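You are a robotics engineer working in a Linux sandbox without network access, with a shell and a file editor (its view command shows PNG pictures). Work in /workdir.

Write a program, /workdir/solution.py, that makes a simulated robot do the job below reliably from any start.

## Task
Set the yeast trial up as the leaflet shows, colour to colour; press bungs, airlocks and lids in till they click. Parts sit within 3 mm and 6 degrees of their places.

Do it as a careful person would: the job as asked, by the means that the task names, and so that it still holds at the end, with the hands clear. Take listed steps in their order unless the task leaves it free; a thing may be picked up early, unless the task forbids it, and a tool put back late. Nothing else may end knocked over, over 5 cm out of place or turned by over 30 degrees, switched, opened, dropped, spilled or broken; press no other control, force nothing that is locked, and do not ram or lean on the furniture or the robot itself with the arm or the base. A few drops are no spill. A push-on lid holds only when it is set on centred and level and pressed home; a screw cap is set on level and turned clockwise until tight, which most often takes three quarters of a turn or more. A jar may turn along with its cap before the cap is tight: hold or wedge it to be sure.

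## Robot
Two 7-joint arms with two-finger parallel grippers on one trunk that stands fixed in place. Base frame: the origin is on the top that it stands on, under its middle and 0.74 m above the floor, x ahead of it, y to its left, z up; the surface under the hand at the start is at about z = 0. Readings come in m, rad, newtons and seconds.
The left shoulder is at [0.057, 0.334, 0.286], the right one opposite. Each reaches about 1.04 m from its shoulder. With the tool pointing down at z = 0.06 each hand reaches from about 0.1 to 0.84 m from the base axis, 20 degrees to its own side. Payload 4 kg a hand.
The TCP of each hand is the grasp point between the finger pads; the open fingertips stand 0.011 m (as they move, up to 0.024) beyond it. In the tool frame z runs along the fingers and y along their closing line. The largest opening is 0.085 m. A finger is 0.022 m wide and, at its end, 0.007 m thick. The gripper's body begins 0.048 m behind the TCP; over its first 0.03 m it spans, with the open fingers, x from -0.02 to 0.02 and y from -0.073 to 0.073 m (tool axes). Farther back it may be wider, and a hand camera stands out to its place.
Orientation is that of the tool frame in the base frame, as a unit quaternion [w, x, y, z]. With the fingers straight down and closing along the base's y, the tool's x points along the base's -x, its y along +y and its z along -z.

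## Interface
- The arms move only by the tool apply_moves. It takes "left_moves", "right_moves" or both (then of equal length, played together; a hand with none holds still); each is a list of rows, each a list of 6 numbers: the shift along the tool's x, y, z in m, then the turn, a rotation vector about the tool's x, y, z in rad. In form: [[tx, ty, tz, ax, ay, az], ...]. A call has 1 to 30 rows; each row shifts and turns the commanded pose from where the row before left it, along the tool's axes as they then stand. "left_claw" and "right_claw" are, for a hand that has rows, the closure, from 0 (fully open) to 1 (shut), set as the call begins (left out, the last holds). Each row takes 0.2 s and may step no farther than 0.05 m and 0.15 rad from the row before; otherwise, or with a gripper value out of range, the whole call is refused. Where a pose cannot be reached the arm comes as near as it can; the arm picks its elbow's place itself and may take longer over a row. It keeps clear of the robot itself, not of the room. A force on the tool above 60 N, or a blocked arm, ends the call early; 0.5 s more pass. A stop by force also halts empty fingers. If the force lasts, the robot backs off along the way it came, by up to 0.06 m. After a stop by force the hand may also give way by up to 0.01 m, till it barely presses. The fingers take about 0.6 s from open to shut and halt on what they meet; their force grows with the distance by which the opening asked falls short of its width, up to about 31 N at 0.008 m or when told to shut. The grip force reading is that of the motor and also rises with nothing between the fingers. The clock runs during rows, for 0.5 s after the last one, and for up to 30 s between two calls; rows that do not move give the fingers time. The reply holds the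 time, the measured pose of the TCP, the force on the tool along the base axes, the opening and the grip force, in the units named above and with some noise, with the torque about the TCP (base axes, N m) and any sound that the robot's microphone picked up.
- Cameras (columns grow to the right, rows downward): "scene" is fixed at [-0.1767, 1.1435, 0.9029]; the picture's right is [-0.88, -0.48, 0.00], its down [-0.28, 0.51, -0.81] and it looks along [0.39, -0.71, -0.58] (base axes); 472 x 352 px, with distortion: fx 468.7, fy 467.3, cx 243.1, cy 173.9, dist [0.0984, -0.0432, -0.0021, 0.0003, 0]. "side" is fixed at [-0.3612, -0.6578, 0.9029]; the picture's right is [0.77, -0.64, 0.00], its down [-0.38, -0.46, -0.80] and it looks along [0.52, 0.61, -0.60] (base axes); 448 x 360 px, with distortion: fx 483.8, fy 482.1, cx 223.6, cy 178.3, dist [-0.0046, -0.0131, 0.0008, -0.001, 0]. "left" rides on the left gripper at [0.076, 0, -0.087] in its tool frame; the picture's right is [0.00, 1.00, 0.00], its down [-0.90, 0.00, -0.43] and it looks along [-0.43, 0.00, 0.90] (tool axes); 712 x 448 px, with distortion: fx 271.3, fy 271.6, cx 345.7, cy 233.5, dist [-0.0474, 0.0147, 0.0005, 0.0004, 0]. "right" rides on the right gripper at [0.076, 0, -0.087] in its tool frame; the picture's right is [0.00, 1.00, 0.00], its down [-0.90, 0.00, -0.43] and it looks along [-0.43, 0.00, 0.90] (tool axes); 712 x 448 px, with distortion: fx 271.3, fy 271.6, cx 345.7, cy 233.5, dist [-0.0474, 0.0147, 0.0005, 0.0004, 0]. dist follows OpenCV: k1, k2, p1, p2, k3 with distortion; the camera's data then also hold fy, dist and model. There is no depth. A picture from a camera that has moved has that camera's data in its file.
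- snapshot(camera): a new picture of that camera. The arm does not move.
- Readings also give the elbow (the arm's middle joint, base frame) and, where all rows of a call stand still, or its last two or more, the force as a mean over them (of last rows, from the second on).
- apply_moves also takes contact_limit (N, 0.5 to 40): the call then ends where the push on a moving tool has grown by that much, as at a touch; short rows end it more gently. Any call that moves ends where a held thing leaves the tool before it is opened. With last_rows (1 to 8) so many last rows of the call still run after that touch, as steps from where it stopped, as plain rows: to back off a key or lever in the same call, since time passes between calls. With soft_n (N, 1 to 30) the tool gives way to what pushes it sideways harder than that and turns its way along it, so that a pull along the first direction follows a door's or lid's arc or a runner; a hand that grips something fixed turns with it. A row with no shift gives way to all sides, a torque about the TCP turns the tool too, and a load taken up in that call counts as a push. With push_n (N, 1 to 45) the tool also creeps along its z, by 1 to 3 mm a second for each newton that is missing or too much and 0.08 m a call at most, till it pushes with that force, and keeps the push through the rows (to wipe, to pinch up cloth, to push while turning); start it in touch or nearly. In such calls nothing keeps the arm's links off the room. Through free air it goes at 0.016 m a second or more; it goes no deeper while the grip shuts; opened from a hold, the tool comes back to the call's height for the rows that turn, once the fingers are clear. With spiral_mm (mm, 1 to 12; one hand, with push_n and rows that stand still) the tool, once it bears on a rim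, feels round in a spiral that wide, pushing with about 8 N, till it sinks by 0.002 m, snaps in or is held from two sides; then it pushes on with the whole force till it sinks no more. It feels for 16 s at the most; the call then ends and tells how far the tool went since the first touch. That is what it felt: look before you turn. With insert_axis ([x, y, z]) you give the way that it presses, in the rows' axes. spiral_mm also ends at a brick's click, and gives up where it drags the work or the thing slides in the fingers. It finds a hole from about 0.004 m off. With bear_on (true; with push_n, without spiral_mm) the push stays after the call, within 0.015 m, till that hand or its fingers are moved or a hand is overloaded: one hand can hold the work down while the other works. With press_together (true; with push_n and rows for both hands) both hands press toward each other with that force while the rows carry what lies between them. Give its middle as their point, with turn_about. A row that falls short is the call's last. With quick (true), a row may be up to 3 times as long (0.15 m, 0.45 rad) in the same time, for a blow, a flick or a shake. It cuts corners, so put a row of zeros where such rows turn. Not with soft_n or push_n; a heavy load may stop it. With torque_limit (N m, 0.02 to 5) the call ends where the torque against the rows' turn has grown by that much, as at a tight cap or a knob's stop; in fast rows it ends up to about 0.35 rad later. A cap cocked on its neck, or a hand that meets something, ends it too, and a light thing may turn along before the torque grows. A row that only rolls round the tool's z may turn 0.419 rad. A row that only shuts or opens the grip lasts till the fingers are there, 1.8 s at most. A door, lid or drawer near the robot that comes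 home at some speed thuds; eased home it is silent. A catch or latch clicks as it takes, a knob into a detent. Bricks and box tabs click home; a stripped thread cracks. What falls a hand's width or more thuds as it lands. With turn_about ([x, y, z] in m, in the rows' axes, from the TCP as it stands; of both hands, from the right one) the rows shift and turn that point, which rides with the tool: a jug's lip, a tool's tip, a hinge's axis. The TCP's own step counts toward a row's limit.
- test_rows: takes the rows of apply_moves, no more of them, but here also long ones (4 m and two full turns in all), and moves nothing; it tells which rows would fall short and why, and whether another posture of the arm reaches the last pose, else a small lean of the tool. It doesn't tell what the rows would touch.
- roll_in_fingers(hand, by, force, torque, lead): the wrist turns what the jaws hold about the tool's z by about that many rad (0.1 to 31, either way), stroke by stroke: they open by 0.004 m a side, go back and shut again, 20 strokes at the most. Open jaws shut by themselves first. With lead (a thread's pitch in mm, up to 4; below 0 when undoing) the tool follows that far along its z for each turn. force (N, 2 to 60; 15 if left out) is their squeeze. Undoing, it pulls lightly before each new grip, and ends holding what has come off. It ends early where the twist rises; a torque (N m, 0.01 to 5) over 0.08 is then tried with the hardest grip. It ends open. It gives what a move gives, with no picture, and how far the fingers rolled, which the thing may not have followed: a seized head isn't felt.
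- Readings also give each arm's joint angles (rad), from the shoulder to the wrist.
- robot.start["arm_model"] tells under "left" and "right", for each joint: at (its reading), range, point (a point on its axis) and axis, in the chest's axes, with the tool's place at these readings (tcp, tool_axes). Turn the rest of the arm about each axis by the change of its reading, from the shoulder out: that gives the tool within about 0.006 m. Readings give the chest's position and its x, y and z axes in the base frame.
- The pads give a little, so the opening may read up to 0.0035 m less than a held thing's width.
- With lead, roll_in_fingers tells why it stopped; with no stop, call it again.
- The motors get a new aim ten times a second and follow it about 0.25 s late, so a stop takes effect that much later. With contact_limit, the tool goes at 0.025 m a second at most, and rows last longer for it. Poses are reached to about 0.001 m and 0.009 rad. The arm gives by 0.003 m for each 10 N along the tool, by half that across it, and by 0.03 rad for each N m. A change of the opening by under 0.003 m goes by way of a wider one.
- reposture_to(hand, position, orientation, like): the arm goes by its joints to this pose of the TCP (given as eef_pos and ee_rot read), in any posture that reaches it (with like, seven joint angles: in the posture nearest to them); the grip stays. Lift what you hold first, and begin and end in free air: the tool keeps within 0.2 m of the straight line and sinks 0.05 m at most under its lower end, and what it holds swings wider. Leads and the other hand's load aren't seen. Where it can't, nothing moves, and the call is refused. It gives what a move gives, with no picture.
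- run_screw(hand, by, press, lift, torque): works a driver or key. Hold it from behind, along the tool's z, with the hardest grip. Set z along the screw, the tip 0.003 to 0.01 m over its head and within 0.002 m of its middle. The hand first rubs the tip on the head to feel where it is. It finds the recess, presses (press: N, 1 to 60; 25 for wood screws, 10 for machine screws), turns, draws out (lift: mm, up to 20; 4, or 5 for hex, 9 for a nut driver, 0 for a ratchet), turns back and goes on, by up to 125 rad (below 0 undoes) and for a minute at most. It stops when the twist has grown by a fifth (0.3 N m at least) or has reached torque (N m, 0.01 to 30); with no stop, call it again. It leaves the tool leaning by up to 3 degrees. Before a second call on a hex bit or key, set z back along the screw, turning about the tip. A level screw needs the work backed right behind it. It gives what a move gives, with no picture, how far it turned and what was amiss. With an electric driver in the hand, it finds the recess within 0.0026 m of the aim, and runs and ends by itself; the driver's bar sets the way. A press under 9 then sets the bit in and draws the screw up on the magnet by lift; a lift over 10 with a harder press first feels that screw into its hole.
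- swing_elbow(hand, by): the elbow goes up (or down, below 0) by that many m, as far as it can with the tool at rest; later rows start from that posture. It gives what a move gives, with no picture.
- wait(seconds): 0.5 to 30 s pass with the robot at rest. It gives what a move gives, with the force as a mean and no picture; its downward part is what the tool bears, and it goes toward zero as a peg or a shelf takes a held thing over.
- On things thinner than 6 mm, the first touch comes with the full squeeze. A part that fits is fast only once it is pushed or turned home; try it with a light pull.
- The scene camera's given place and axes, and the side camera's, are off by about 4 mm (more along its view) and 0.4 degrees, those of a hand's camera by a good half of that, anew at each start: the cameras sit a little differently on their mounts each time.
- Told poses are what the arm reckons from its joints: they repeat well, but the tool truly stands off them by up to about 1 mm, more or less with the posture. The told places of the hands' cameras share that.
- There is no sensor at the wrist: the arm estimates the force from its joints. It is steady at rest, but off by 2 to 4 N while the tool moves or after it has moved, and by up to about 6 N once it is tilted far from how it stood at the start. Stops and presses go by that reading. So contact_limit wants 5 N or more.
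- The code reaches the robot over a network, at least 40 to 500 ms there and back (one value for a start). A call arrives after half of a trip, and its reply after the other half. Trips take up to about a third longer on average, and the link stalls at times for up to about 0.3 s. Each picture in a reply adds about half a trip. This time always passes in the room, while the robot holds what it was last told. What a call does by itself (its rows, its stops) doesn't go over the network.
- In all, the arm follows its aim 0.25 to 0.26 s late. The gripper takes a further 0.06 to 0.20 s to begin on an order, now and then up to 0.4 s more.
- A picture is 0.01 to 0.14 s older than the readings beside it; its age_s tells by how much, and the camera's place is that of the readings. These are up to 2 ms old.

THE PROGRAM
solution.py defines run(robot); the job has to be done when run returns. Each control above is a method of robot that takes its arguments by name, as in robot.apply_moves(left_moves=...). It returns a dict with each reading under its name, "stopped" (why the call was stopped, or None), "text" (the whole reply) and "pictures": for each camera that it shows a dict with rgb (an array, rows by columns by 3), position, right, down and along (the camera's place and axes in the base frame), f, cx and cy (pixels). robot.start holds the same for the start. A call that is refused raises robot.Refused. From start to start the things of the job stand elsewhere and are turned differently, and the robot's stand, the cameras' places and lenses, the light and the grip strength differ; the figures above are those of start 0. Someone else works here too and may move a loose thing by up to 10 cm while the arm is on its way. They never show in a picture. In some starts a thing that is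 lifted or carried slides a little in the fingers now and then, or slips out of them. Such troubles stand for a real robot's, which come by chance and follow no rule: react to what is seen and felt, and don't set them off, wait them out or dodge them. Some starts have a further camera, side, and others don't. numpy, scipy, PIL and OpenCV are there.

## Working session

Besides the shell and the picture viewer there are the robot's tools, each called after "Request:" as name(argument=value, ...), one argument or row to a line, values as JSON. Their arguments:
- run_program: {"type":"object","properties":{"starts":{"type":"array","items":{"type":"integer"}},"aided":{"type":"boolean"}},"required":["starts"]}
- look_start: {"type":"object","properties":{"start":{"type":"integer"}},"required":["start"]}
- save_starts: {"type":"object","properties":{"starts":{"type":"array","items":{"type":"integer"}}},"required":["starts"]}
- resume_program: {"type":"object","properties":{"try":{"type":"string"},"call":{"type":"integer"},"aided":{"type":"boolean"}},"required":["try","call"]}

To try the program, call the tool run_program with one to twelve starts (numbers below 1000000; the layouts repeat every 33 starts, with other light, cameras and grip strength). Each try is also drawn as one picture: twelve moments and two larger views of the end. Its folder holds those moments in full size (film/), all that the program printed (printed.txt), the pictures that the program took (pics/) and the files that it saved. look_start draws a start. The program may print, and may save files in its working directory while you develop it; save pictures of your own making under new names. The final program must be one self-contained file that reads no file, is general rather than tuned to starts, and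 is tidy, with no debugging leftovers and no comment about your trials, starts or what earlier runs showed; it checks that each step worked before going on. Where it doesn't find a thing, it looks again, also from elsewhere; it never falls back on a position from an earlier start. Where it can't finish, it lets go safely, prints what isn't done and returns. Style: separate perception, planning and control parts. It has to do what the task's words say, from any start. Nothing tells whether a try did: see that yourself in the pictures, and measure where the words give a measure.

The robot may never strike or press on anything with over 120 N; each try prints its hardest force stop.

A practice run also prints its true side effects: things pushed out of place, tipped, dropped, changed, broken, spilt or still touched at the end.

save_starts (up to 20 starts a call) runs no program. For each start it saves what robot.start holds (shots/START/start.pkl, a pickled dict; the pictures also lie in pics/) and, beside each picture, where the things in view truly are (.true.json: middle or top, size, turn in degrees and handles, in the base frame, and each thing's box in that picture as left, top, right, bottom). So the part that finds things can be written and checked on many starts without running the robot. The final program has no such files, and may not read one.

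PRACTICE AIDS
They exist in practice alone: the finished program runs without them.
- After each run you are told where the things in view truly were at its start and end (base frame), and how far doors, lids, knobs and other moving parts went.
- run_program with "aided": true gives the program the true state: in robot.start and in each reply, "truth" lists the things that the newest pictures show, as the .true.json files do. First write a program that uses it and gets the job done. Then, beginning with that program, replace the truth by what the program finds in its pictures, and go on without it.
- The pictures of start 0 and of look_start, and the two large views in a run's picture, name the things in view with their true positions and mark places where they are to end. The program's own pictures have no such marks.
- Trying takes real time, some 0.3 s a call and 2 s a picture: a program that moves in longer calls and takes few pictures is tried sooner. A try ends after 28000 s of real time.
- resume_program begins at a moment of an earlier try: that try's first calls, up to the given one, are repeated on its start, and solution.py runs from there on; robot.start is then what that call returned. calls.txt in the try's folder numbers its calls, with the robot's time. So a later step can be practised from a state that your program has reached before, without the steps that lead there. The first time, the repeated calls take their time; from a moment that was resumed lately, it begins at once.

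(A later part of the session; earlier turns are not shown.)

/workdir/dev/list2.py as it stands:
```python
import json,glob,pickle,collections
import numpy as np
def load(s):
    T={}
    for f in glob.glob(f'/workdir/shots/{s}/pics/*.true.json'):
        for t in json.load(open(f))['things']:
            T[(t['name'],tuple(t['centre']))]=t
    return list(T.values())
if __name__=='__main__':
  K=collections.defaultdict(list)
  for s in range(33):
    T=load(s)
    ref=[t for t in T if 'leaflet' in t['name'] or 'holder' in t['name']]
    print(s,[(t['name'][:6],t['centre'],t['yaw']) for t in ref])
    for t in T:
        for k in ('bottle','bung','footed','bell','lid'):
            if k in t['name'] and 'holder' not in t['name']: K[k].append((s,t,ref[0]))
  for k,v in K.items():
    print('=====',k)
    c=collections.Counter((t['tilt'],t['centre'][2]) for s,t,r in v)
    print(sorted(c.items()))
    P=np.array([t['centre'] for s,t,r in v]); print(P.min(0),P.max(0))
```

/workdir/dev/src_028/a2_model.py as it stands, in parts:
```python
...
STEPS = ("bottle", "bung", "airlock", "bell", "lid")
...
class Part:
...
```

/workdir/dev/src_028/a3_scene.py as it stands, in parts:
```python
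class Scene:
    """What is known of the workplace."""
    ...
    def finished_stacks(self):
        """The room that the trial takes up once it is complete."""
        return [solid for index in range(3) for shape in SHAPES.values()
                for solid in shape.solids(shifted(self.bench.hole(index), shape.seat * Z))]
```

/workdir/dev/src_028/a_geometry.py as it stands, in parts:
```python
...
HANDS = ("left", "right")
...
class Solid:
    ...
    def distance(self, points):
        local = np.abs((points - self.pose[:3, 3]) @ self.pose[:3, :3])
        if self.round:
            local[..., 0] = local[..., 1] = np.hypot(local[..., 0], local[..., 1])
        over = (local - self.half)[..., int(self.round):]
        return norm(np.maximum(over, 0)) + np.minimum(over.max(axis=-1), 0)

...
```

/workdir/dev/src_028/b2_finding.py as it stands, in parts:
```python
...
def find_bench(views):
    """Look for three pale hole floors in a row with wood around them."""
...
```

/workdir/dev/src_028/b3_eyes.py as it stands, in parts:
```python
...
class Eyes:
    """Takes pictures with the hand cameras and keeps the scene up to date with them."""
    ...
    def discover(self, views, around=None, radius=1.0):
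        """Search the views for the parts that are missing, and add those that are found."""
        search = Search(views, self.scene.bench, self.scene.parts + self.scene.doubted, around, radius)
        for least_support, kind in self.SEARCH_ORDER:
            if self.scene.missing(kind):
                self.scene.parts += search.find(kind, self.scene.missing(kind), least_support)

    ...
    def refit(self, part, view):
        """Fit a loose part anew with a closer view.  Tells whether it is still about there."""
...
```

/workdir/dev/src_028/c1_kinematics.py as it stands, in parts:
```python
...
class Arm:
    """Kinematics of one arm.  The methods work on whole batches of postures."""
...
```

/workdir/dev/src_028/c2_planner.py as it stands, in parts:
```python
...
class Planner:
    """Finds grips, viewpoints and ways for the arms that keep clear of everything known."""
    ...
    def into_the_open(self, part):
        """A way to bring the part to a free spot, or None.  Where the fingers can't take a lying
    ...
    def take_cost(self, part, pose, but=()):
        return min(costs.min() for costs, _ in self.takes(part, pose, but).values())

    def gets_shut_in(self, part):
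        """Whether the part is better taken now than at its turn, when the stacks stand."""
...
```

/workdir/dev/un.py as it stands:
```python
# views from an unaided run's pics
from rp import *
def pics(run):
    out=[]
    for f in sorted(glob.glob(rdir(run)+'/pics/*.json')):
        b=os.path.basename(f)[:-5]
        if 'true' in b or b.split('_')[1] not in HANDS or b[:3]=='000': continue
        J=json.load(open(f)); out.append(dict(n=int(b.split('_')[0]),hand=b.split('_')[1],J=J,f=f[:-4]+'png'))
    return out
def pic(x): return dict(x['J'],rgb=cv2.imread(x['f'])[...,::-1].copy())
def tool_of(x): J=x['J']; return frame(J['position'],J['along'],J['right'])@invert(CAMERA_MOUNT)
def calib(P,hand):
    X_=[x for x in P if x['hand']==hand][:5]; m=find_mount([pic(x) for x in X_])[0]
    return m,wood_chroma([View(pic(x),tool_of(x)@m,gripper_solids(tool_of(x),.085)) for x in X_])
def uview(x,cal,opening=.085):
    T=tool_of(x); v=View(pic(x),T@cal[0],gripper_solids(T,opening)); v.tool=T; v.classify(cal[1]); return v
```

```bash
cd /workdir; cat dev/mont.py; cat dev/rp.py; python - <<'E'
import cv2,numpy as np
d='runs/029_start163/pics/'
ims=[cv2.imread(d+n+'.png') for n in ['040_right','042_right','053_left','056_left','061_left','063_left']]
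cv2.imwrite('dev/a.png',np.vstack([np.hstack(ims[k:k+2]) for k in (0,2,4)]))
E
```

```text
import pickle,cv2,numpy as np,sys
def mont(ims,cols,w=None):
    if w: ims=[cv2.resize(i,(w,int(i.shape[0]*w/i.shape[1])),interpolation=cv2.INTER_AREA if w<i.shape[1] else cv2.INTER_CUBIC) for i in ims]
    H=max(i.shape[0] for i in ims);W=max(i.shape[1] for i in ims)
    rows=(len(ims)+cols-1)//cols
    o=np.zeros((rows*H,cols*W,3),np.uint8)
    for k,i in enumerate(ims):
        o[k//cols*H:k//cols*H+i.shape[0],k%cols*W:k%cols*W+i.shape[1]]=i
    return o
if __name__=='__main__':
    cam=sys.argv[1]; out=sys.argv[2]; cols=int(sys.argv[3])
    ims=[]
    for s in sys.argv[4:]:
        st=pickle.load(open(f'/workdir/shots/{s}/start.pkl','rb'))
        im=st['pictures'][cam]['rgb'][:,:,::-1].copy()
        cv2.putText(im,s,(5,20),0,0.7,(0,255,0),2)
        ims.append(im)
    cv2.imwrite(out,mont(ims,cols))
from common import *
exec(source())
def loadall(path):
    f=open(path,'rb'); out=[]
    while True:
        try: out.append(pickle.load(f))
        except EOFError: return out
def rdir(r): return glob.glob(f'/workdir/runs/{r}*')[0]
def shots(r):
    R=loadall(rdir(r)+'/shots.pkl'); M={}
    for x in R:
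        if x['mount'] is not None: M[x['hand']]=x['mount'],x['wood']
    for h in HANDS:
        if h not in M:
            X_=[x for x in R if x['hand']==h]; P=[dict(x['pic'],rgb=cv2.imdecode(x['pic']['rgb'],1)) for x in X_]; m=find_mount(P)[0]
            M[h]=m,wood_chroma([View(p,x['tool']@m,[Solid(*o) for o in x['occ']]) for p,x in zip(P,X_)])
    for x in R:
        if x['hand'] in M: x['mount'],x['wood']=M[x['hand']]
    return R
def view_of(x):
    p=dict(x['pic']); p['rgb']=cv2.imdecode(p['rgb'],1)
    v=View(p,x['tool']@x['mount'],[Solid(*o) for o in x['occ']]); v.tool=x['tool']; v.classify(x['wood']); v.rec=x; return v
def survey_of(r):
    R=shots(r); k=next((i for i,x in enumerate(R) if x['parts']),len(R)); return [view_of(x) for x in R[:min(k,12)]],R
def truths(recs):
    T=[]
    for x in recs:
        for t in x['truth'] or []:
            if kind_of(t['name']) and not any(u['name']==t['name'] and norm(np.array(u['centre'])-t['centre'])<0.01 for u in T): T.append(t)
    return T
def crop(v,pt,half=40,z=4,img=None):
    px=v.project(np.array(pt)[None])[0][0]; M=np.array([[z,0,half*z-px[0]*z],[0,z,half*z-px[1]*z]])
    return cv2.warpAffine(np.ascontiguousarray(v.rgb[...,::-1] if img is None else img),M,(2*half*z,2*half*z),flags=cv2.INTER_CUBIC),M
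def draw(im,M,v,kind,colour,pose,col=(0,255,0),solids=()):
    p=part_outline(kind,colour,solids)(pose,v)[0]
    for q in v.project(p)[0]: cv2.circle(im,tuple(np.round(M@np.append(q,1)).astype(int)),1,col,-1)
def lookimg(v):
    L=v.looks.astype(int); return np.clip(np.dstack([L[...,2]+L[...,3]*.6,L[...,1]+L[...,3]*.6,L[...,0]+L[...,1]+L[...,3]*.6]),0,255).astype(np.uint8)
```

View /workdir/dev/a.png

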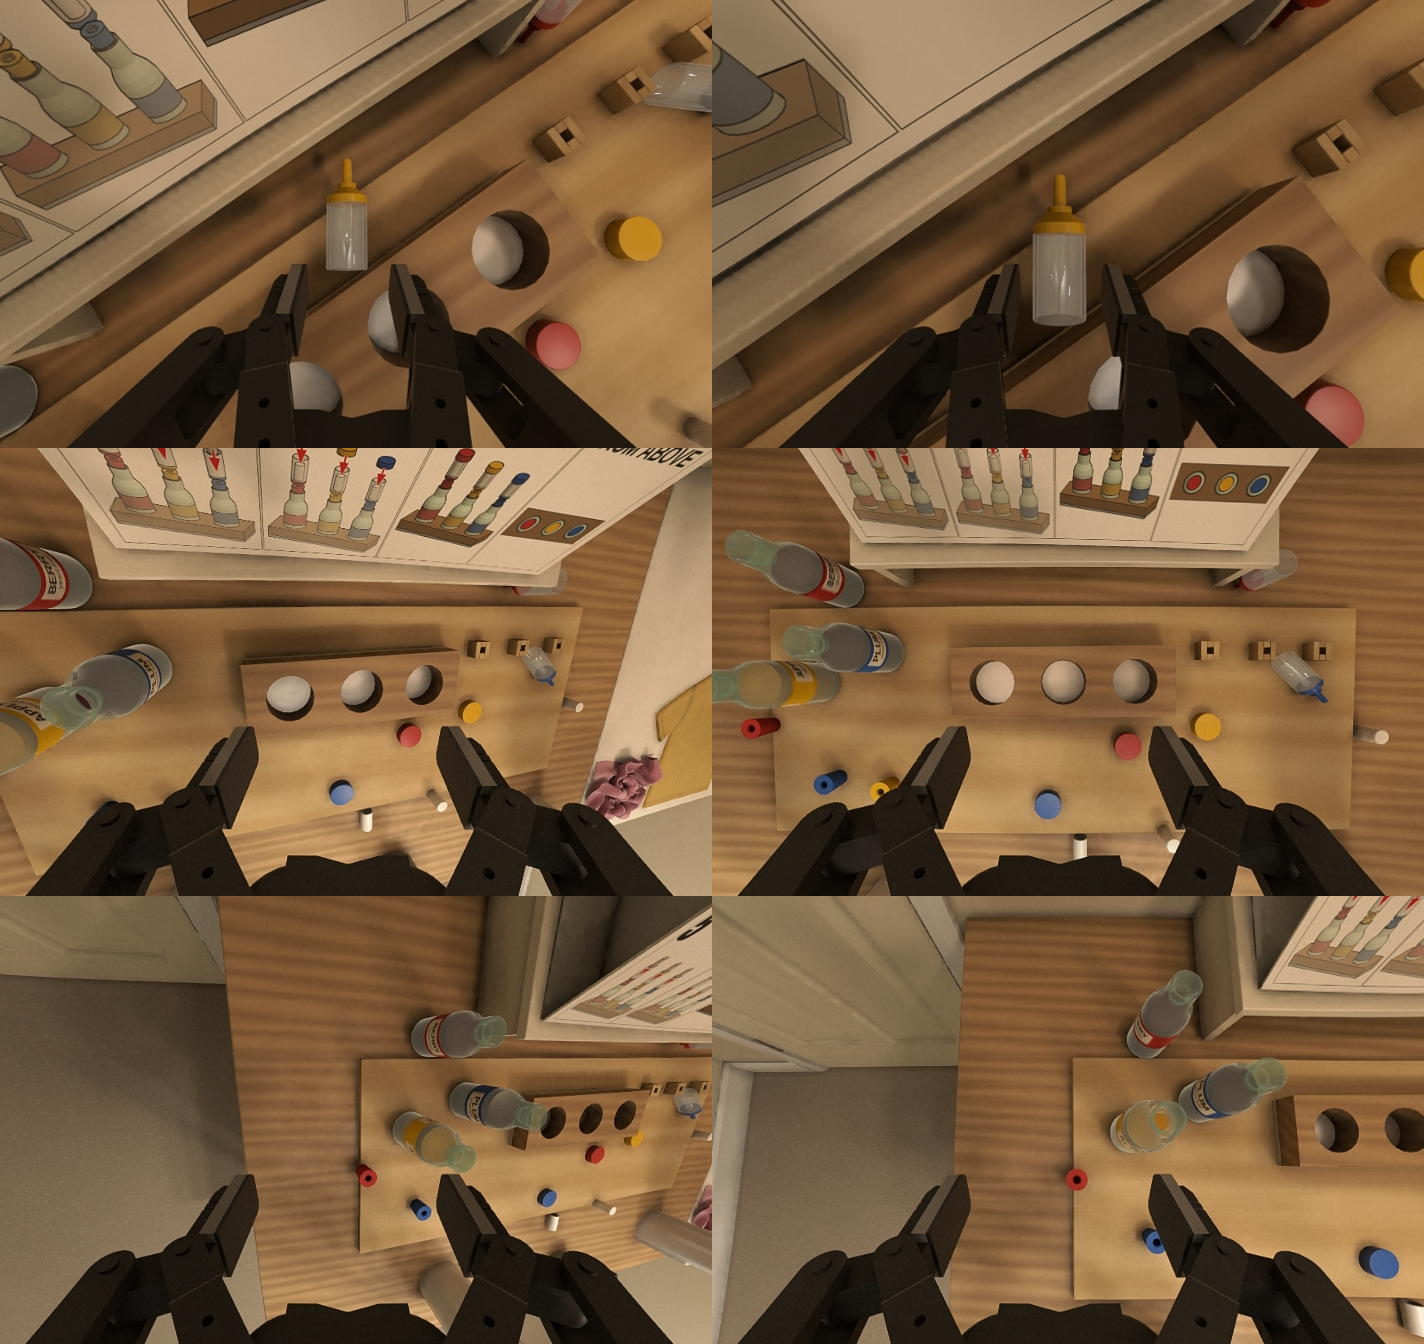

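```bash
cd /workdir; ls runs/029_start156/pics | grep png | tr '\n' ' '; cut -c1-170 runs/029_start156/calls.txt | awk '$1>320' | tr '\n' ';'; cut -c1-170 runs/029_start156/calls.txt | awk '$1>24 && $1<50' | tr '\n' ';'
```

```text
000_left.png 000_right.png 000_scene.png 000_side.png 004_right.png 006_right.png 009_right.png 011_right.png 014_right.png 016_right.png 020_left.png 023_left.png 027_left.png 029_left.png 032_left.png 034_left.png 041_right.png 048_left.png 050_left.png 056_left.png 061_left.png 066_left.png 071_left.png 073_left.png 079_left.png 081_left.png 083_left.png 086_left.png 096_left.png 099_left.png 101_left.png 106_left.png 109_left.png 111_left.png 113_left.png 125_left.png 129_right.png 131_right.png 137_right.png 139_right.png 141_right.png 143_right.png 155_right.png 158_right.png 160_right.png 165_right.png 168_right.png 170_right.png 172_right.png 182_right.png 186_left.png 188_left.png 193_left.png 195_left.png 198_left.png 200_left.png 211_left.png 215_right.png 217_right.png 221_left.png 223_left.png 226_left.png 230_right.png 232_right.png 237_right.png 239_right.png 241_right.png 243_right.png 256_right.png 259_left.png 263_right.png 265_right.png 267_right.png 270_left.png 273_left.png 278_left.png 280_left.png 282_left.png 284_left.png 299_left.png 304_right.png 306_right.png 311_right.png 314_right.png 316_right.png 318_right.png 334_right.png 337_right.png 339_right.png 342_right.png 344_right.png 346_right.png 348_right.png 350_right.png 352_right.png 354_right.png 356_right.png 358_right.png 361_right.png 363_right.png 365_right.png 367_right.png 370_left.png 372_left.png 374_left.png 376_left.png 380_left.png 382_left.png 384_left.png 386_left.png 388_left.png 390_left.png 392_left.png 394_left.png 398_right.png 401_right.png 403_right.png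 406_right.png 408_right.png 410_right.png 412_right.png 415_right.png 417_right.png 419_right.png 421_right.png 424_right.png 426_right.png 428_right.png 430_right.png 433_right.png 435_right.png 437_right.png 439_right.png 441_right.png 443_right.png 445_right.png 447_right.png 449_right.png 451_right.png 453_right.png 455_right.png 321 606.2 s apply_moves;322 606.4 s snapshot;323 609.2 s apply_moves;324 609.5 s snapshot;325 612.4 s apply_moves;326 612.6 s snapshot;327 617.5 s apply_moves;328 620.8 s apply_moves;329 621.0 s snapshot;330 623.7 s apply_moves;331 623.9 s snapshot;332 627.0 s apply_moves;333 627.2 s snapshot;334 631.6 s apply_moves;335 631.9 s snapshot;336 636.0 s reposture_to;337 637.0 s apply_moves;338 637.3 s snapshot;339 639.9 s apply_moves;340 640.1 s snapshot;341 643.9 s apply_moves;342 644.1 s snapshot;343 647.0 s apply_moves;344 647.3 s snapshot;345 649.2 s apply_moves;346 649.5 s snapshot;347 655.0 s apply_moves;348 655.2 s snapshot;349 658.3 s apply_moves;350 658.5 s snapshot;351 661.4 s apply_moves;352 661.6 s snapshot;353 669.8 s apply_moves;354 674.9 s apply_moves;355 675.1 s snapshot;356 680.4 s reposture_to;357 681.3 s apply_moves;358 681.5 s snapshot;359 684.1 s apply_moves;360 684.3 s snapshot;361 689.1 s reposture_to;362 690.1 s apply_moves;363 690.3 s snapshot;364 692.4 s apply_moves;365 692.6 s snapshot;366 694.8 s apply_moves;367 695.0 s snapshot;368 702.4 s apply_moves;369 702.6 s snapshot;370 708.6 s apply_moves;371 708.9 s snapshot;372 710.7 s apply_moves;373 710.9 s snapshot;374 717.0 s apply_moves;375 717.2 s snapshot;376 719.5 s apply_moves;377 719.8 s snapshot;378 726.7 s apply_moves;379 730.2 s apply_moves;380 730.5 s snapshot;381 739.1 s apply_moves;382 739.4 s snapshot;383 742.3 s apply_moves;384 742.6 s snapshot;385 745.6 s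 apply_moves;386 745.9 s snapshot;387 750.5 s apply_moves;388 750.7 s snapshot;389 753.6 s apply_moves;390 753.8 s snapshot;391 756.7 s apply_moves;392 756.9 s snapshot;393 761.4 s apply_moves;394 761.6 s snapshot;395 763.7 s apply_moves;396 764.0 s snapshot;397 766.2 s apply_moves;398 766.5 s snapshot;399 771.7 s apply_moves;400 771.9 s snapshot;401 774.0 s apply_moves;402 774.3 s snapshot;403 777.4 s apply_moves;404 777.6 s snapshot;405 782.2 s apply_moves;406 782.4 s snapshot;407 785.2 s apply_moves;408 785.5 s snapshot;409 788.4 s apply_moves;410 788.6 s snapshot;411 793.5 s apply_moves;25 48.3 s snapshot;26 50.3 s apply_moves;27 50.6 s snapshot;28 67.0 s apply_moves;29 72.6 s apply_moves;30 75.8 s reposture_to;31 77.3 s apply_moves;32 77.6 s snapshot;33 103.3 s apply_moves;34 111.8 s reposture_to;35 112.9 s apply_moves;36 113.2 s snapshot;37 114.9 s apply_moves;38 115.1 s snapshot;39 117.2 s apply_moves;40 118.7 s apply_moves;41 120.6 s apply_moves;42 122.3 s apply_moves;43 122.6 s snapshot;44 125.9 s apply_moves;45 136.0 s reposture_to;46 136.3 s snapshot;47 138.3 s apply_moves;48 140.2 s apply_moves;49 141.6 s apply_moves;
```

```bash
cd /workdir; python - <<'E'
import cv2,numpy as np
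d='runs/029_start156/pics/'
ims=[cv2.imread(d+n+'.png') for n in ['016_right','041_right','337_right','339_right','358_right','361_right']]
cv2.imwrite('dev/a.png',np.vstack([np.hstack(ims[k:k+2]) for k in (0,2,4)]))
E
cat dev/common.py; cat dev/hooks.py; cat dev/wrap.py; cat dev/build.sh
```

```text
import sys,pickle,glob,json,time,os
sys.path.insert(0,'/workdir/dev')
import numpy as np,cv2
from mont import mont
np.set_printoptions(precision=4,suppress=True,linewidth=160)
def source(*pre):
    import linecache
    t=text(*pre); linecache.cache['<src>']=(len(t),None,t.splitlines(True),'<src>'); return compile(t,'<src>','exec')
def text(*pre):
    return ''.join(open(f).read() for f in sorted(glob.glob('/workdir/src/*.py'),key=lambda f:f.replace('_','0',1) if f.split('/')[-1][1]=='_' else f) if not pre or os.path.basename(f).startswith(pre))
def kind_of(n):
    if 'holder' in n or 'leaflet' in n: return None
    for k,w in(('bottle','bottle'),('bung','bung'),('airlock','footed'),('bell','bell'),('lid','lid')):
        if w in n: return k
def colour_of(n): return next((c for c in('red','yellow','blue') if n.startswith(c)),None)
def true_axes(t):
    a=np.radians(t['yaw']+90); b=np.radians(t['tilt']); u=np.array([np.cos(a),np.sin(a),0])
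    return [s*u*np.sin(b)+np.array([0,0,np.cos(b)]) for s in(1,-1)]
def holder_xy(s):
    from list2 import load
    T=load(s%33); h=[t for t in T if 'holder' in t['name']]
    if h: return np.array(h[0]['centre'][:2])
    c=[t for t in T if 'leaflet' in t['name']][0]['centre']
    return np.array([round((c[0]-.235)/.05)*.05,round((c[1]-.03)/.05)*.05+.03])
CAP=[16,2000]; _run=run; ST=dict(truth=None,n=0,shot=0,job=None)
LOG=open('log.txt','w') if os.getcwd()!='/workdir' else sys.stdout
def log(*a):
    j=ST['job']; print(f"{j.body.readings['time_s']:6.1f} #{ST['n']}" if j else '',*a,file=LOG,flush=True)
def mm(v): return (np.array(v)*1000).round(1).tolist()
class Spy:
    def __init__(s,r): s.r=r; s.start=r.start; s.Refused=r.Refused
    def __getattr__(s,name):
        def f(**k):
            if len(ST.get('sb',[]))>CAP[0] or ST['job'] and ST['job'].body.readings['time_s']>CAP[1]: raise KeyboardInterrupt('dev cap')
            try: rep=getattr(s.r,name)(**k)
            except s.Refused as e: log('  REFUSED',name,str(e)[:200]); raise
            ST['n']+=1
            if rep.get('truth'): ST['truth']=rep['truth']
            if rep.get('stopped'):
                h='left' if 'left_moves' in k or k.get('hand')=='left' else 'right'
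                log('  STOPPED',name,rep['stopped'][:90].replace('; the commanded pose is now the measured one',''),mm(rep[h+'_eef_pos']),'F',np.round(rep[h+'_wrist_force']).tolist(),'q',np.round(rep[h+'_joint angles'],2).tolist())
            if name!='snapshot':
                with open('calls.pkl','ab') as f: pickle.dump((ST['n'],name,k,{a:b for a,b in rep.items() if a not in('pictures','truth')}),f)
            for l in rep['text'].splitlines():
                if l.startswith('heard'): log('  ',l)
                if 'leant' in l: log('  LEANT',l); ST.setdefault('sb',[]).append(f"{l}@{ST['n']}")
            return rep
        return f
def true_of(kind,colour,near):
    c=[t for t in ST['truth'] or [] if kind_of(t['name'])==kind and (kind=='bell' or colour_of(t['name'])==colour)]
    return min(c,key=lambda t:norm(np.array(t['centre'])-near)) if c else None
def err(p):
    t=true_of(p.kind,p.colour,p.middle)
    return f"err{mm(p.middle-t['centre'])} tilt{np.degrees(np.arccos(np.clip(p.axis[2],-1,1))):.0f}/{t['tilt']}" if t else f"at{mm(p.middle)} tilt{np.degrees(np.arccos(np.clip(p.axis[2],-1,1))):.0f}"
def nm(p): return f'{(p.colour or "-")[0]}-{p.kind}'
def hook(cls,name,after=None,before=None):
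    f=getattr(cls,name)
    def g(self,*a,**k):
        if before: before(self,*a,**k)
        r=f(self,*a,**k)
        if after: after(self,r,*a,**k)
        return r
    setattr(cls,name,g)
def _shot(s,r,hand):
    p=dict(r[0]); p['rgb']=cv2.imencode('.jpg',p['rgb'],[cv2.IMWRITE_JPEG_QUALITY,97,cv2.IMWRITE_JPEG_SAMPLING_FACTOR,0x111111])[1]; j=ST['job']
    rec=dict(n=ST['n'],hand=hand,pic=p,tool=r[1],occ=[(o.pose,o.half,o.round) for o in r[2]],truth=ST['truth'],mount=s.mounts.get(hand),wood=s.wood.get(hand),width=s.body.opening(hand),
        bench=s.scene.bench and s.scene.bench.pose,parts=[(q.kind,q.colour,q.pose,q.placed) for q in s.scene.parts],load=[(q.kind,q.colour,h) for q,h in j.mover.loads.values()])
    with open('shots.pkl','ab') as f: pickle.dump(rec,f)
hook(Eyes,'shot',_shot)
hook(Eyes,'calibrate',lambda s,r,h,sh:log('mount',h,len(sh),mm(s.mounts[h][:3,3]-CAMERA_MOUNT[:3,3]),s.wood[h].round(2)))
def _disc(s,r,views,*a):
    log('discover',len(views),[f'{nm(p)} {err(p)}' for p in s.scene.parts if p not in ST['old']],'MISSING',[(k,s.scene.missing(k)) for k in STEPS if s.scene.missing(k)])
hook(Eyes,'discover',_disc,lambda s,*a:ST.update(old=list(s.scene.parts)))
hook(Eyes,'refit',lambda s,r,p,v:log('  refit',nm(p),r,err(p)))
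hook(Eyes,'vanished',lambda s,r,*a:r and log('  VANISHED',[nm(p)+err(p) for p in r]))
def _inh(s,r,p,v,e):
    r,sc=r; log('  hand',nm(p),f's{sc:.2f}','d',mm((r-e)[:3,3]),f'{np.degrees(np.cross(e[:3,2],r[:3,2])[1]):.1f}deg',err(Part(p.kind,p.colour,v.tool@r)))
hook(Eyes,'in_hand',_inh)
hook(Eyes,'refit_stack',lambda s,r,p,v,*a:log('  stack',nm(p),len(v),f's{r:.2f}','top',mm(p.top),err(p)))
hook(Eyes,'refit_holder',lambda s,r,*a:log('  holder',mm(r[:3,3])))
def _att(s,p,t,c=None):
    H=invert(p.pose)@t.take; log(f"== {nm(p)} {t.hand} {'FIT '+str(c) if t.final else 'DOWN'} c{t.cost:.1f} phi{np.degrees(np.arctan2(-H[2,0],-H[2,2])):.0f} h{H[2,3]*1000:.0f} lean{np.degrees(np.arccos(-t.take[2,2])):.0f} w{t.width*1000:.0f}/{t.span*1000:.0f}",mm(p.middle),f'cpu{time.process_time():.0f}')
hook(Job,'attempt',None,_att)
def _save(j,*a):
    st=dict(n=ST['n'],model={k:ST['start'][k] for k in('arm_model','chest axes','chest position')},bench=j.scene.bench.pose,order=j.scene.order,parts=[(q.kind,q.colour,q.pose,q.placed) for q in j.scene.parts],
        mounts=j.eyes.mounts,wood=j.eyes.wood,parked=j.mover.parked,aim=j.body.aim)
    pickle.dump(st,open(f"state{ST['n']}.pkl",'wb'))
hook(Job,'attempt',None,_save)
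def _resume(robot,path):
    st=pickle.load(open(path,'rb')); robot.start.update(st['model']); ST['n']=st['n']
    def survey(j):
        j=ST['job']
        j.scene.bench=Bench(st['bench']); j.scene.order=st['order']; j.scene.parts=[Part(*p) for p in st['parts']]
        j.body.sounds=['snap']*sum(bool(p[3]) and p[0] in Hands.PRESSES for p in st['parts'])
        j.eyes.mounts,j.eyes.wood,j.mover.parked,j.body.aim=st['mounts'],st['wood'],st['parked'],st['aim']
    Lookout.survey=survey
Job.note=lambda s,e:(log('SETBACK',e,[nm(p) for p in e.lost]),ST.setdefault('sb',[]).append(f"{e}@{ST['n']}"))
hook(Body,'grip',lambda s,r,h,o:o==0 and log('  grip',mm(r)))
hook(Body,'reposture',lambda s,r,h,*a:log('  reposture',h,r))
hook(Hands,'_insert',lambda s,r,h,p,home:(log('  insert',nm(p),r,'off',mm(s.body.pose(h)[:3,3]-home[:3,3]),'F',s.body.force(h).round(0).tolist()),r or ST.setdefault('sb',[]).append('blocked '+p.kind)))
hook(Mover,'steady',lambda s,r,h,g:log('  steady',mm(s.body.pose(h)[:3,3]-g[:3,3])))
hook(Hands,'_press',lambda s,r,h,k,c:log('  press',k,r,'lag',mm(s.body.lag(h)),'F',s.body.force(h).round(0).tolist(),'w',mm(s.body.opening(h))))
hook(Hands,'press_again',lambda s,r,p:(log('  AGAIN',nm(p),r),ST.setdefault('sb',[]).append(f'again {nm(p)} {r}')))
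hook(Job,'__init__',lambda s,r,rb:ST.update(job=s))
hook(Lookout,'survey',lambda s,r:log('bench',mm(s.scene.bench.pose[:3,3]),s.scene.order))
Body.force=lambda s,h:np.array(s.readings[h+'_wrist_force'])
def _work(s):
    try: _w(s)
    except (ArithmeticError,LookupError,ValueError,cv2.error): traceback.print_exc(file=LOG); print(traceback.format_exc()[-600:]); raise
_w=Job.work; Job.work=_work
hook(Fitter,'right_way_round',lambda s,r,p:r is not p.pose and log('  FLIPPED',nm(p),mm(p.middle),r[:3,2].round(2)))
def run(robot):
    t0=time.time()
    if robot.start['time_s']>1: _resume(robot,open('/workdir/dev/resume.txt').read().strip())
    ST['start']=robot.start
    try: _run(Spy(robot))
    except KeyboardInterrupt: print('CAPPED')
    except Exception: traceback.print_exc(file=LOG); print(traceback.format_exc()[-600:])
    print(f'wall{time.time()-t0:.0f} cpu{time.process_time():.0f}',ST.get('sb',''))
# development wrapper: runs the sources with logging
import sys,os
os.environ['OPENBLAS_NUM_THREADS']='1'
sys.path.insert(0,'/workdir/dev')
from common import text,time,pickle,kind_of,colour_of,true_axes
import linecache,traceback
_t=text(); linecache.cache['<src>']=(len(_t),None,_t.splitlines(True),'<src>'); exec(compile(_t,'<src>','exec'))
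cv2.setNumThreads(1)
exec(open('/workdir/dev/hooks.py').read())
#!/bin/bash
cd /workdir/dev && python3 -c "
from common import text
t=text(); compile(t,'solution.py','exec'); open('/workdir/solution.py','w').write(t)" && wc -l /workdir/solution.py && awk 'length>120' /workdir/solution.py
```

View /workdir/dev/a.png

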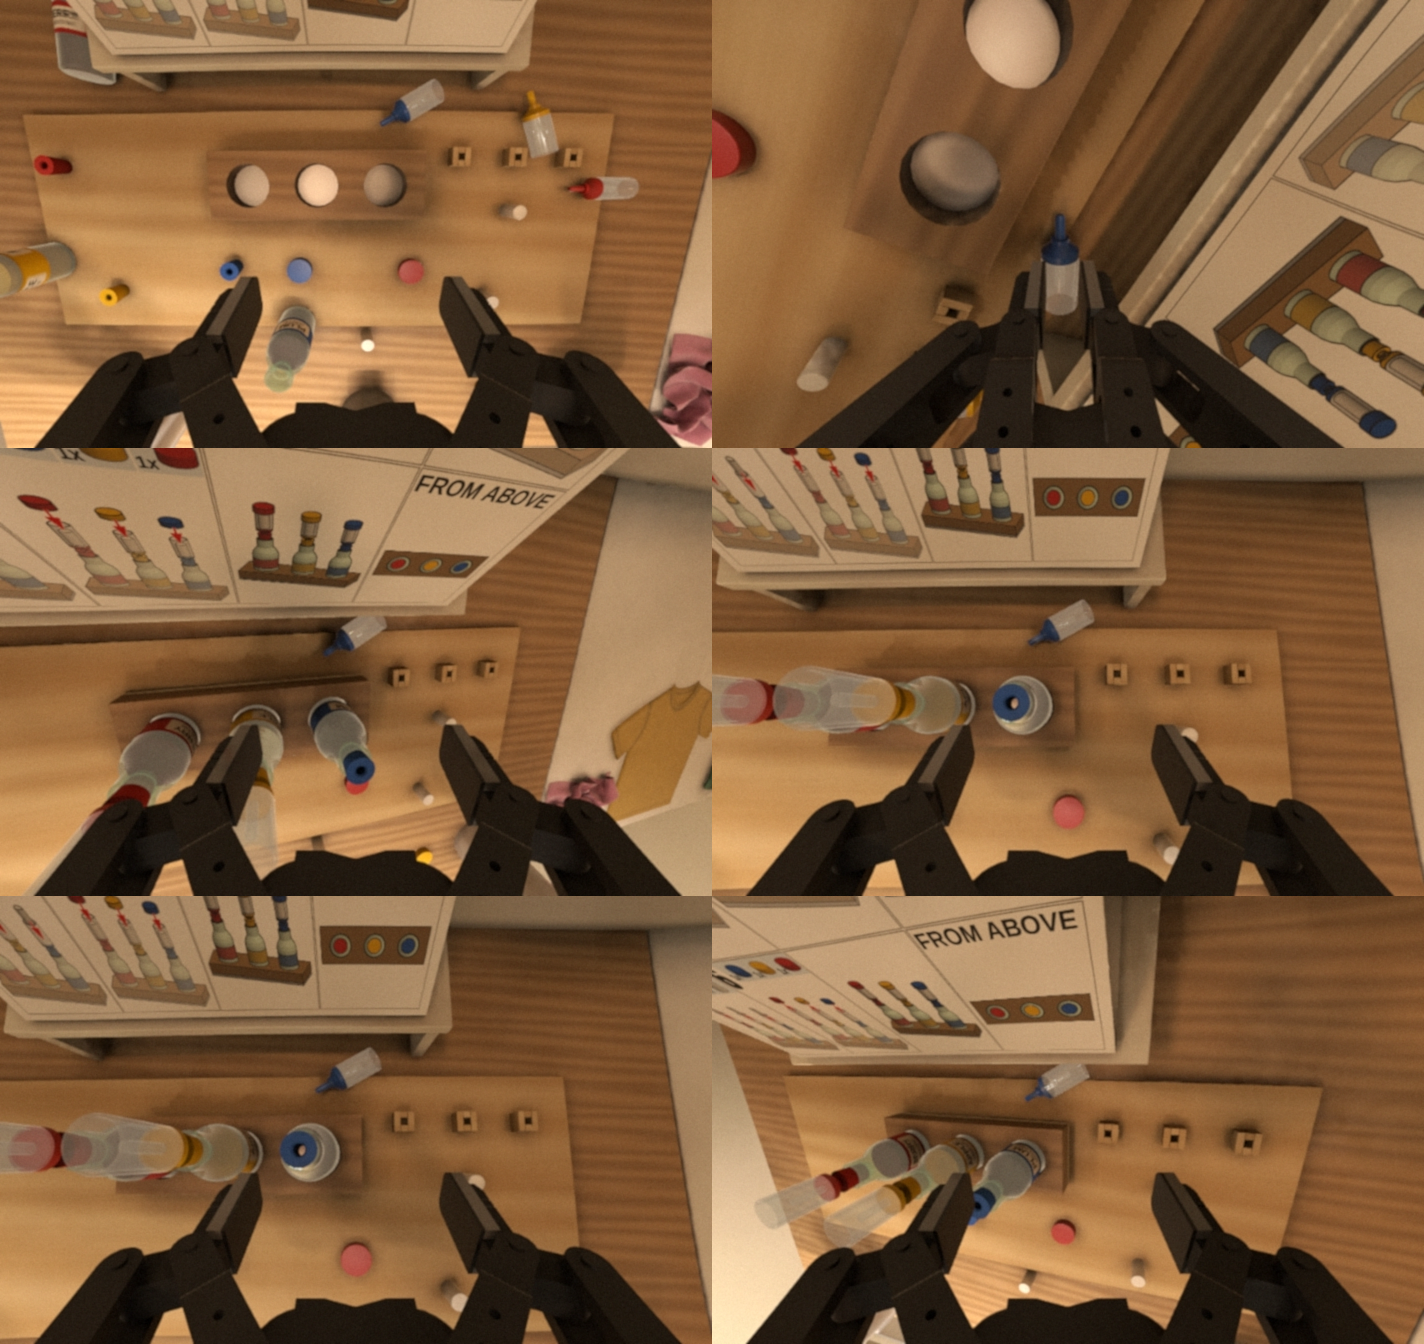

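```bash
cd /workdir/dev; cat pl.py | head -60; cat mock.py | head -120; ls ../shots | tr '\n' ' '
```

```text
# print a layout
import sys
from list2 import load
for a in sys.argv[1:]:
    print(a)
    for t in load(int(a)%33): print('  ',t['name'][:28],[round(x*1000) for x in t['centre']],t['tilt'],t['yaw'])
from common import *
from list2 import load
exec(source())
FLIPS={9:1}
def true_pose(t,B,flip):
    k=kind_of(t['name']); a=true_axes(t)[flip]
    if k=='lid' and t['tilt']>5:
        u=max([X,-X,Y,-Y],key=lambda a:B.board.distance(np.array(t['centre'])*[1,1,0]+a*[.02,.02,0])); b=np.radians(t['tilt']); a=u*np.sin(b)+Z*np.cos(b)
    return frame(np.array(t['centre'])-a*SHAPES[k].length/2,a)
def nm(p): return f'{(p.colour or "-")[0]}-{p.kind}'
class Refused(Exception): pass
class Mock:
    Refused=Refused
    def __init__(s,n):
        s.start=pickle.load(open(f'/workdir/shots/{n%33}/start.pkl','rb')); s.arms={h:Arm(s.start,h) for h in HANDS}
        s.q={h:np.array(s.start[h+'_joint angles']) for h in HANDS}; s.open=dict(left=.085,right=.085); s.t=0; s.n=0; s.rep=0; s.width=0; s.notes=[]
        s.aim={h:Body.pose(type('B',(),dict(readings=s.start))(),h) for h in HANDS}; s.true=Scene(); s.true.bench=Bench(frame([*holder_xy(n),0])); s.least=1
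    def reply(s,text=''):
        r=dict(text=text,stopped=None,time_s=s.t); s.n+=1
        for h in HANDS:
            P=s.aim[h]; v=cv2.Rodrigues(P[:3,:3])[0].ravel()
            r.update({h+'_eef_pos':P[:3,3].copy(),h+'_ee_rot':np.append(np.cos(norm(v)/2),np.sin(norm(v)/2)*unit(v)),h+'_joint angles':s.q[h],h+'_gripper_width':s.open[h],h+'_gripper_force':30,h+'_wrist_force':np.zeros(3),h+'_moment':np.zeros(3)})
        return r
    def check(s,h,Q):
        sol=s.true.bench.room+s.true.bench.stand+CAMERA_POST+s.arms[other_hand(h)].solids(s.q[other_hand(h)])
        s.least=min(s.least,s.job.planner.gap(h,np.array(Q),HAND_SPHERES,sol).min())
    def apply_moves(s,**k):
        h='left' if 'left_moves' in k else 'right'; Q=[]
        if h+'_claw' in k: s.open[h]=max(.085*(1-k[h+'_claw']),s.width if k[h+'_claw']>.99 else 0); s.t+=.8
        for r in k[h+'_moves']:
            D=frame(r[:3]); D[:3,:3]=rotation_matrix(np.array(r[3:])); P=s.aim[h]@D
            q,ok=s.arms[h].solve(s.q[h],P[None])
            if not ok[0] and separation(s.arms[h].forward(q)[0][0],P)[0]>.004: s.notes.append('SHORT'); break
            s.aim[h],s.q[h]=P,q[0]; Q.append(q[0]); s.t+=max(.2,norm(np.array(r[:3]))/.025*('contact_limit' in k))
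        s.t+=.9
        if Q: s.check(h,Q)
        return s.reply('heard: snap' if k.get('contact_limit',0)>12 else '')
    def reposture_to(s,hand,position,orientation,like):
        s.check(hand,np.linspace(s.q[hand],like,20)); s.t+=2+np.abs(s.q[hand]-like).max()*1.5; s.rep+=1
        s.q[hand]=np.array(like); s.aim[hand]=Body.pose(type('B',(),dict(readings={hand+'_ee_rot':orientation,hand+'_eef_pos':position}))(),hand); return s.reply()
class MV:
    def __init__(s,tool): s.tool=tool; s.occluders=[]; s.eye=(tool@CAMERA_MOUNT)[:3,3]
def play(n,flip=0,edit=None):
    m=Mock(n); B=m.true.bench; T=[Part(kind_of(t['name']),colour_of(t['name']),true_pose(t,B,flip)) for t in load(n%33) if kind_of(t['name'])]
    if edit: edit(T,B)
    G=globals(); G['find_bench']=lambda v:B; G['read_holder']=lambda *a:COLOURS
    shots=[]
    def shot(s,h): m.t+=.5; shots.append(h); return s.body.pose(h)
    def disc(s,*a): s.scene.parts+=[p for p in T if p not in s.scene.parts]
    Eyes.shot=shot; Eyes.calibrate=lambda *a:0; Eyes.view=lambda s,h,sh=None:MV(s.shot(h) if sh is None else sh); Eyes.discover=disc
    for k,f in dict(vanished=lambda *a:[],refit=lambda *a:True,in_hand=lambda s,p,v,e:(e,1),refit_stack=lambda s,p,v:len(v),refit_holder=lambda s,*a:B.pose,orient=lambda *a:0,surprises=lambda *a:[]).items(): setattr(Eyes,k,f)
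    Hands._press=lambda s,h,k,c:(s.body.sounds.append('snap'),True)[1]
    class J(Job):
        def attempt(s,p,t,c=None):
            m.width=t.width; H=invert(p.pose)@t.take
            if not t.final or t.cost>2.5: m.notes.append(f"{nm(p)} {t.hand[0]} {'fit' if t.final else 'down'} c{t.cost:.1f} phi{np.degrees(np.arctan2(-H[2,0],-H[2,2])):.0f} lean{np.degrees(np.arccos(-t.take[2,2])):.0f}"+(' SKEW%.0f'%(t.span*1000))*int(t.span>t.width))
            return Job.attempt(s,p,t,c)
        def note(s,e): m.notes.append(f'SETBACK {e}')
    t0=time.process_time(); j=m.job=J(m)
    try: j.work()
    except (Stuck,Setback) as e: m.notes.append(f'STUCK {e}')
    import io,contextlib
    with contextlib.redirect_stdout(io.StringIO()) as o: j.finish()
    print(n,f'cpu{time.process_time()-t0:.0f} t{m.t:.0f} rep{m.rep} gap{m.least*1000:.0f}','; '.join(m.notes[:14]),'' if o.getvalue().startswith('The trial') else o.getvalue()[:60],flush=True)
if __name__=='__main__':
    for n in sys.argv[1:]: play(int(n),int(os.environ.get('FLIP',0)))
0 1 10 11 12 13 14 15 16 17 18 19 2 20 21 22 23 24 25 26 27 28 29 3 30 31 32 4 5 6 7 8 9 
```

Request:
save_starts(
  starts=[156,163],
)

```text
shots/156: start.pkl, pics/000_scene.true.json, pics/000_right.true.json, pics/000_left.true.json, pics/000_side.true.json
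shots/163: start.pkl, pics/000_scene.true.json, pics/000_right.true.json, pics/000_left.true.json, pics/000_side.true.json
```

```bash
cd /workdir/dev; export OPENBLAS_NUM_THREADS=1; cat > t80.py <<'E'
from un import *
run='029_start156'; P=pics(run); cal={h:calib(P,h) for h in HANDS}
start=pickle.load(open('/workdir/shots/156/start.pkl','rb'))
arms={h:Arm(start,h) for h in HANDS}; sc=Scene(); pl=Planner(arms,sc)
V=[uview(x,cal[x['hand']]) for x in P[:12]]
sc.bench=find_bench(V[:11]); print(sc.bench.pose)
ey=Eyes(None,arms,sc); ey.discover(V)
for p in sc.parts: print(p.kind,p.colour,p.middle,p.axis)
p=[p for p in sc.parts if (p.kind,p.colour)==('airlock','blue')][0]
def rep():
    earlier = [other for other in sc.parts if STEPS.index(other.kind) <= STEPS.index(p.kind)]
    sc.ghosts = sc.finished_stacks(); later = pl.take_cost(p, p.pose, earlier); sc.ghosts=[]
    print(p.middle,p.axis,'later',later,'now',pl.take_cost(p,p.pose,earlier),'shut',pl.gets_shut_in(p),'dist',sc.bench.holder.distance(p.middle))
    t0=time.time(); t=pl.into_the_open(p); print(time.time()-t0,t and (t.hand,t.cost,t.span,t.take))
rep()
v=uview(P[12],cal['right'],.045); print(P[12]['n'],ey.refit(p,v)); rep()
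pickle.dump(dict(bench=sc.bench.pose,parts=[(q.kind,q.colour,q.pose) for q in sc.parts]),open('s156.pkl','wb'))
E
python t80.py; grep -A12 'blue-footed' ../shots/156/pics/000_scene.true.json | tr -d '\n ' | cut -c1-400
```

```text
[[ 1.     -0.0011  0.      0.4002]
 [ 0.0011  1.     -0.      0.0814]
 [-0.      0.      1.      0.    ]
 [ 0.      0.      0.      1.    ]]
bottle yellow [0.2882 0.4957 0.0794] [-0.0004 -0.0003  1.    ]
bottle blue [0.1847 0.1183 0.0795] [0.0004 0.0002 1.    ]
bottle red [0.6148 0.3835 0.0282] [ 0.9951 -0.0985  0.    ]
airlock red [ 0.3971 -0.324   0.0278] [ 0.0236 -0.9997  0.0006]
airlock yellow [ 0.4859 -0.2227  0.028 ] [-0.9364 -0.3509 -0.0002]
airlock blue [ 0.5037 -0.043   0.0279] [ 0.5032 -0.8642  0.0001]
lid blue [0.2725 0.1117 0.0186] [-0.0001  0.      1.    ]
lid red [ 0.2708 -0.0568  0.0186] [ 0.0001 -0.      1.    ]
lid yellow [ 0.0502 -0.2044  0.0065] [0. 0. 1.]
bung yellow [0.2373 0.3986 0.0269] [ 0.0001 -0.      1.    ]
bung red [0.4313 0.4591 0.027 ] [-0.0001  0.0001  1.    ]
bung blue [0.2785 0.2098 0.027 ] [-0. -0.  1.]
bell None [ 0.2306 -0.1722  0.03  ] [-0.0002  0.      1.    ]
bell None [ 0.3633 -0.1978  0.03  ] [ 0.0001 -0.0001  1.    ]
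[ 0.5037 -0.043   0.0279] [ 0.5032 -0.8642  0.0001] later inf now 1.7210590635021146 shut True dist 0.0573711812784472
0.19449806213378906 ('right', np.float64(2.1927297660422065), np.float64(0.0074), array([[-0.5032,  0.8366,  0.2165,  0.4787],
       [ 0.8642,  0.4871,  0.1259, -0.0089],
       [-0.0001,  0.2505, -0.9681,  0.0453],
       [ 0.    ,  0.    ,  0.    ,  1.    ]]))
41 True
[ 0.5032 -0.0428  0.029 ] [ 0.5026 -0.8645  0.0043] later inf now 1.5242911381892403 shut True dist 0.05679044493083056
0.2134101390838623 ('right', np.float64(1.9959618407293322), np.float64(0.0074), array([[-0.5026,  0.8364,  0.2186,  0.4781],
       [ 0.8645,  0.4875,  0.1223, -0.0086],
       [-0.0043,  0.2505, -0.9681,  0.0462],
       [ 0.    ,  0.    ,  0.    ,  1.    ]]))
{"time_s":0.0,"things":[{"name":"red-labelledtrialbottle","centre":[0.615,0.383,0.028],"size":[0.056,0.056,0.135],"yaw":-96.0,"tilt":90,"foot_top_z":[-0.004,0.06],"box":[330,112,341,120]},{"name":"airlockbell","centre":[0.231,-0.174,0.03],"size":[0.02,0.02,0.036],"yaw":-107.0,"tilt":0,"foot_top_z":[0.012,0.048],"box":[202,222,209,232]},{"name":"yellow-labelledtrialbottle","centre":[0.288,0.496,0.0
```

```bash
cd /workdir/dev; export OPENBLAS_NUM_THREADS=1; cat >> t80.py <<'E'
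p0=p.pose
ey2=ey
for op in (.0164,.0204,.0254,.0314):
    sc.parts=[]; ey.discover(V) if op==.0164 else None
    if op==.0164: base=[(q.kind,q.colour,q.pose,q.views) for q in sc.parts]
    sc.parts=[Part(k,c,po,views=v) for k,c,po,v in base]
    p=[p for p in sc.parts if (p.kind,p.colour)==('airlock','blue')][0]
    v=uview(P[12],cal['right'],op); print(op,ey.refit(p,v),p.middle,p.axis)
print(v.tool)
E
python t80.py | tail -9; cat ../runs/029_start156/pics/041_right.json | tr -d '\n ' | cut -c1-600; cat ../runs/029_start156/printed.txt
```

```text
       [ 0.    ,  0.    ,  0.    ,  1.    ]]))
0.0164 True [ 0.5031 -0.0428  0.0291] [ 0.503  -0.8643  0.0031]
0.0204 True [ 0.5032 -0.0428  0.029 ] [ 0.5026 -0.8645  0.0043]
0.0254 True [ 0.5032 -0.0428  0.029 ] [ 0.5026 -0.8645  0.0043]
0.0314 True [ 0.5032 -0.0428  0.029 ] [ 0.5026 -0.8645  0.0043]
[[-0.503   0.8374  0.2141  0.4594]
 [ 0.8643  0.4862  0.1289 -0.0194]
 [ 0.0039  0.2499 -0.9683  0.1326]
 [ 0.      0.      0.      1.    ]]
{"position":[0.4026,0.0347,0.2176],"right":[0.8373,0.4862,0.25],"down":[0.3618,-0.8357,0.4132],"along":[0.4097,-0.2555,-0.8757],"f":271.3,"cx":345.7,"cy":233.5,"fy":271.6,"dist":[-0.0474,0.0147,0.0005,0.0004,0],"model":"radial","age_s":0.04}
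Trying again: the part lies otherwise than was planned for.
Trying again: a part has been moved.
Trying again: a part has been moved.
Giving up: the airlock for the blue bottle won't go in.
Not done: blue airlock, red bell, yellow bell, blue bell, red lid, yellow lid, blue lid
```

```bash
cd /workdir; cp dev/wrap.py solution.py; echo 'CAP[1]=170' >> solution.py; cat dev/lg.sh; cat dev/ed.py
```

```text
#!/bin/bash
# lg.sh run from to : log lines between two call numbers
awk -v a=$2 -v b=$3 '{n=substr($2,2)+0; if(n>=a&&n<=b) print}' /workdir/runs/$1*/log.txt | sed -E 's/^ *[0-9.]+ #/#/; s/  +/ /g; s/apply_moves stopped in //; s/: the force on the tool changed by as much as was asked[^[]*/ touch /; s/\.0([],])/\1/g; s/, /,/g' | cut -c1-${W:-150}
def sub(f,old,new,count=1):
    p='/workdir/src/'+f; s=open(p).read(); assert s.count(old)>=1,(f,old[:60]); assert count==0 or s.count(old)==count,(f,old[:60],s.count(old)); open(p,'w').write(s.replace(old,new))
def between(f,start,end,new):
    p='/workdir/src/'+f; s=open(p).read(); assert s.count(start)==1,(f,start,s.count(start)); a=s.index(start); b=s.index(end,a+1) if end else len(s); open(p,'w').write(s[:a]+new+s[b:])
```

Request:
run_program(
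  starts=[156],
  aided=true,
)

```text
start 156: the program ran to its end; ended at 171 s after 60 calls; force stops 0; side effects: trial bottle red is still touched; picture: runs/031_start156/film.png
truly, at the start (base frame, m): red-labelled trial bottle middle [0.615, 0.383, 0.028], turned -96.0 degrees; airlock bell middle [0.231, -0.174, 0.03], turned -107.0 degrees; yellow-labelled trial bottle middle [0.288, 0.496, 0.08], turned 113.0 degrees; airlock bell middle [0.156, 0.007, 0.018], turned 94.0 degrees; blue-labelled trial bottle middle [0.184, 0.118, 0.08], turned 82.0 degrees; airlock bell middle [0.364, -0.2, 0.03], turned -56.0 degrees; red bung middle [0.431, 0.459, 0.027], turned 97.0 degrees; red-footed airlock middle [0.397, -0.326, 0.028], turned 1.0 degrees; red airlock lid middle [0.271, -0.058, 0.019], turned -137.0 degrees; yellow bung middle [0.237, 0.399, 0.027], turned 176.0 degrees; yellow-footed airlock middle [0.486, -0.225, 0.028], turned -70.0 degrees; yellow airlock lid middle [0.05, -0.205, 0.007], turned 35.0 degrees; blue bung middle [0.278, 0.21, 0.027], turned -116.0 degrees; blue-footed airlock middle [0.504, -0.045, 0.028], turned 30.0 degrees; blue airlock lid middle [0.273, 0.111, 0.019], turned -107.0 degrees; bottle holder middle [0.4, 0.08, 0.031], turned -90.0 degrees
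truly, at the end (base frame, m): red-labelled trial bottle middle [0.273, -0.25, 0.11], turned 0.0 degrees; airlock bell middle [0.231, -0.174, 0.03], turned -107.0 degrees; yellow-labelled trial bottle middle [0.288, 0.496, 0.08], turned 113.0 degrees; airlock bell middle [0.156, 0.007, 0.018], turned 94.0 degrees; blue-labelled trial bottle middle [0.184, 0.118, 0.08], turned 82.0 degrees; airlock bell middle [0.364, -0.2, 0.03], turned -56.0 degrees; red bung middle [0.431, 0.459, 0.027], turned 97.0 degrees; red-footed airlock middle [0.401, -0.326, 0.028], turned 1.0 degrees; red airlock lid middle [0.271, -0.058, 0.019], turned -137.0 degrees; yellow bung middle [0.237, 0.399, 0.027], turned 176.0 degrees; yellow-footed airlock middle [0.487, -0.227, 0.028], turned -70.0 degrees; yellow airlock lid middle [0.05, -0.205, 0.007], turned 35.0 degrees; blue bung middle [0.278, 0.21, 0.027], turned -116.0 degrees; blue-footed airlock middle [0.502, -0.047, 0.028], turned 30.0 degrees; blue airlock lid middle [0.273, 0.111, 0.019], turned -107.0 degrees; trial board middle [0.34, 0.08, 0.016], turned -90.0 degrees
CAPPED
wall240 cpu49 ['the part lies otherwise than was planned for@32']
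```

```bash
cd /workdir; cp dev/solution_028.py solution.py; cut -c1-900 runs/030*156/log.txt | head -30
```

```text
cut: 'runs/030*156/log.txt': No such file or directory
```

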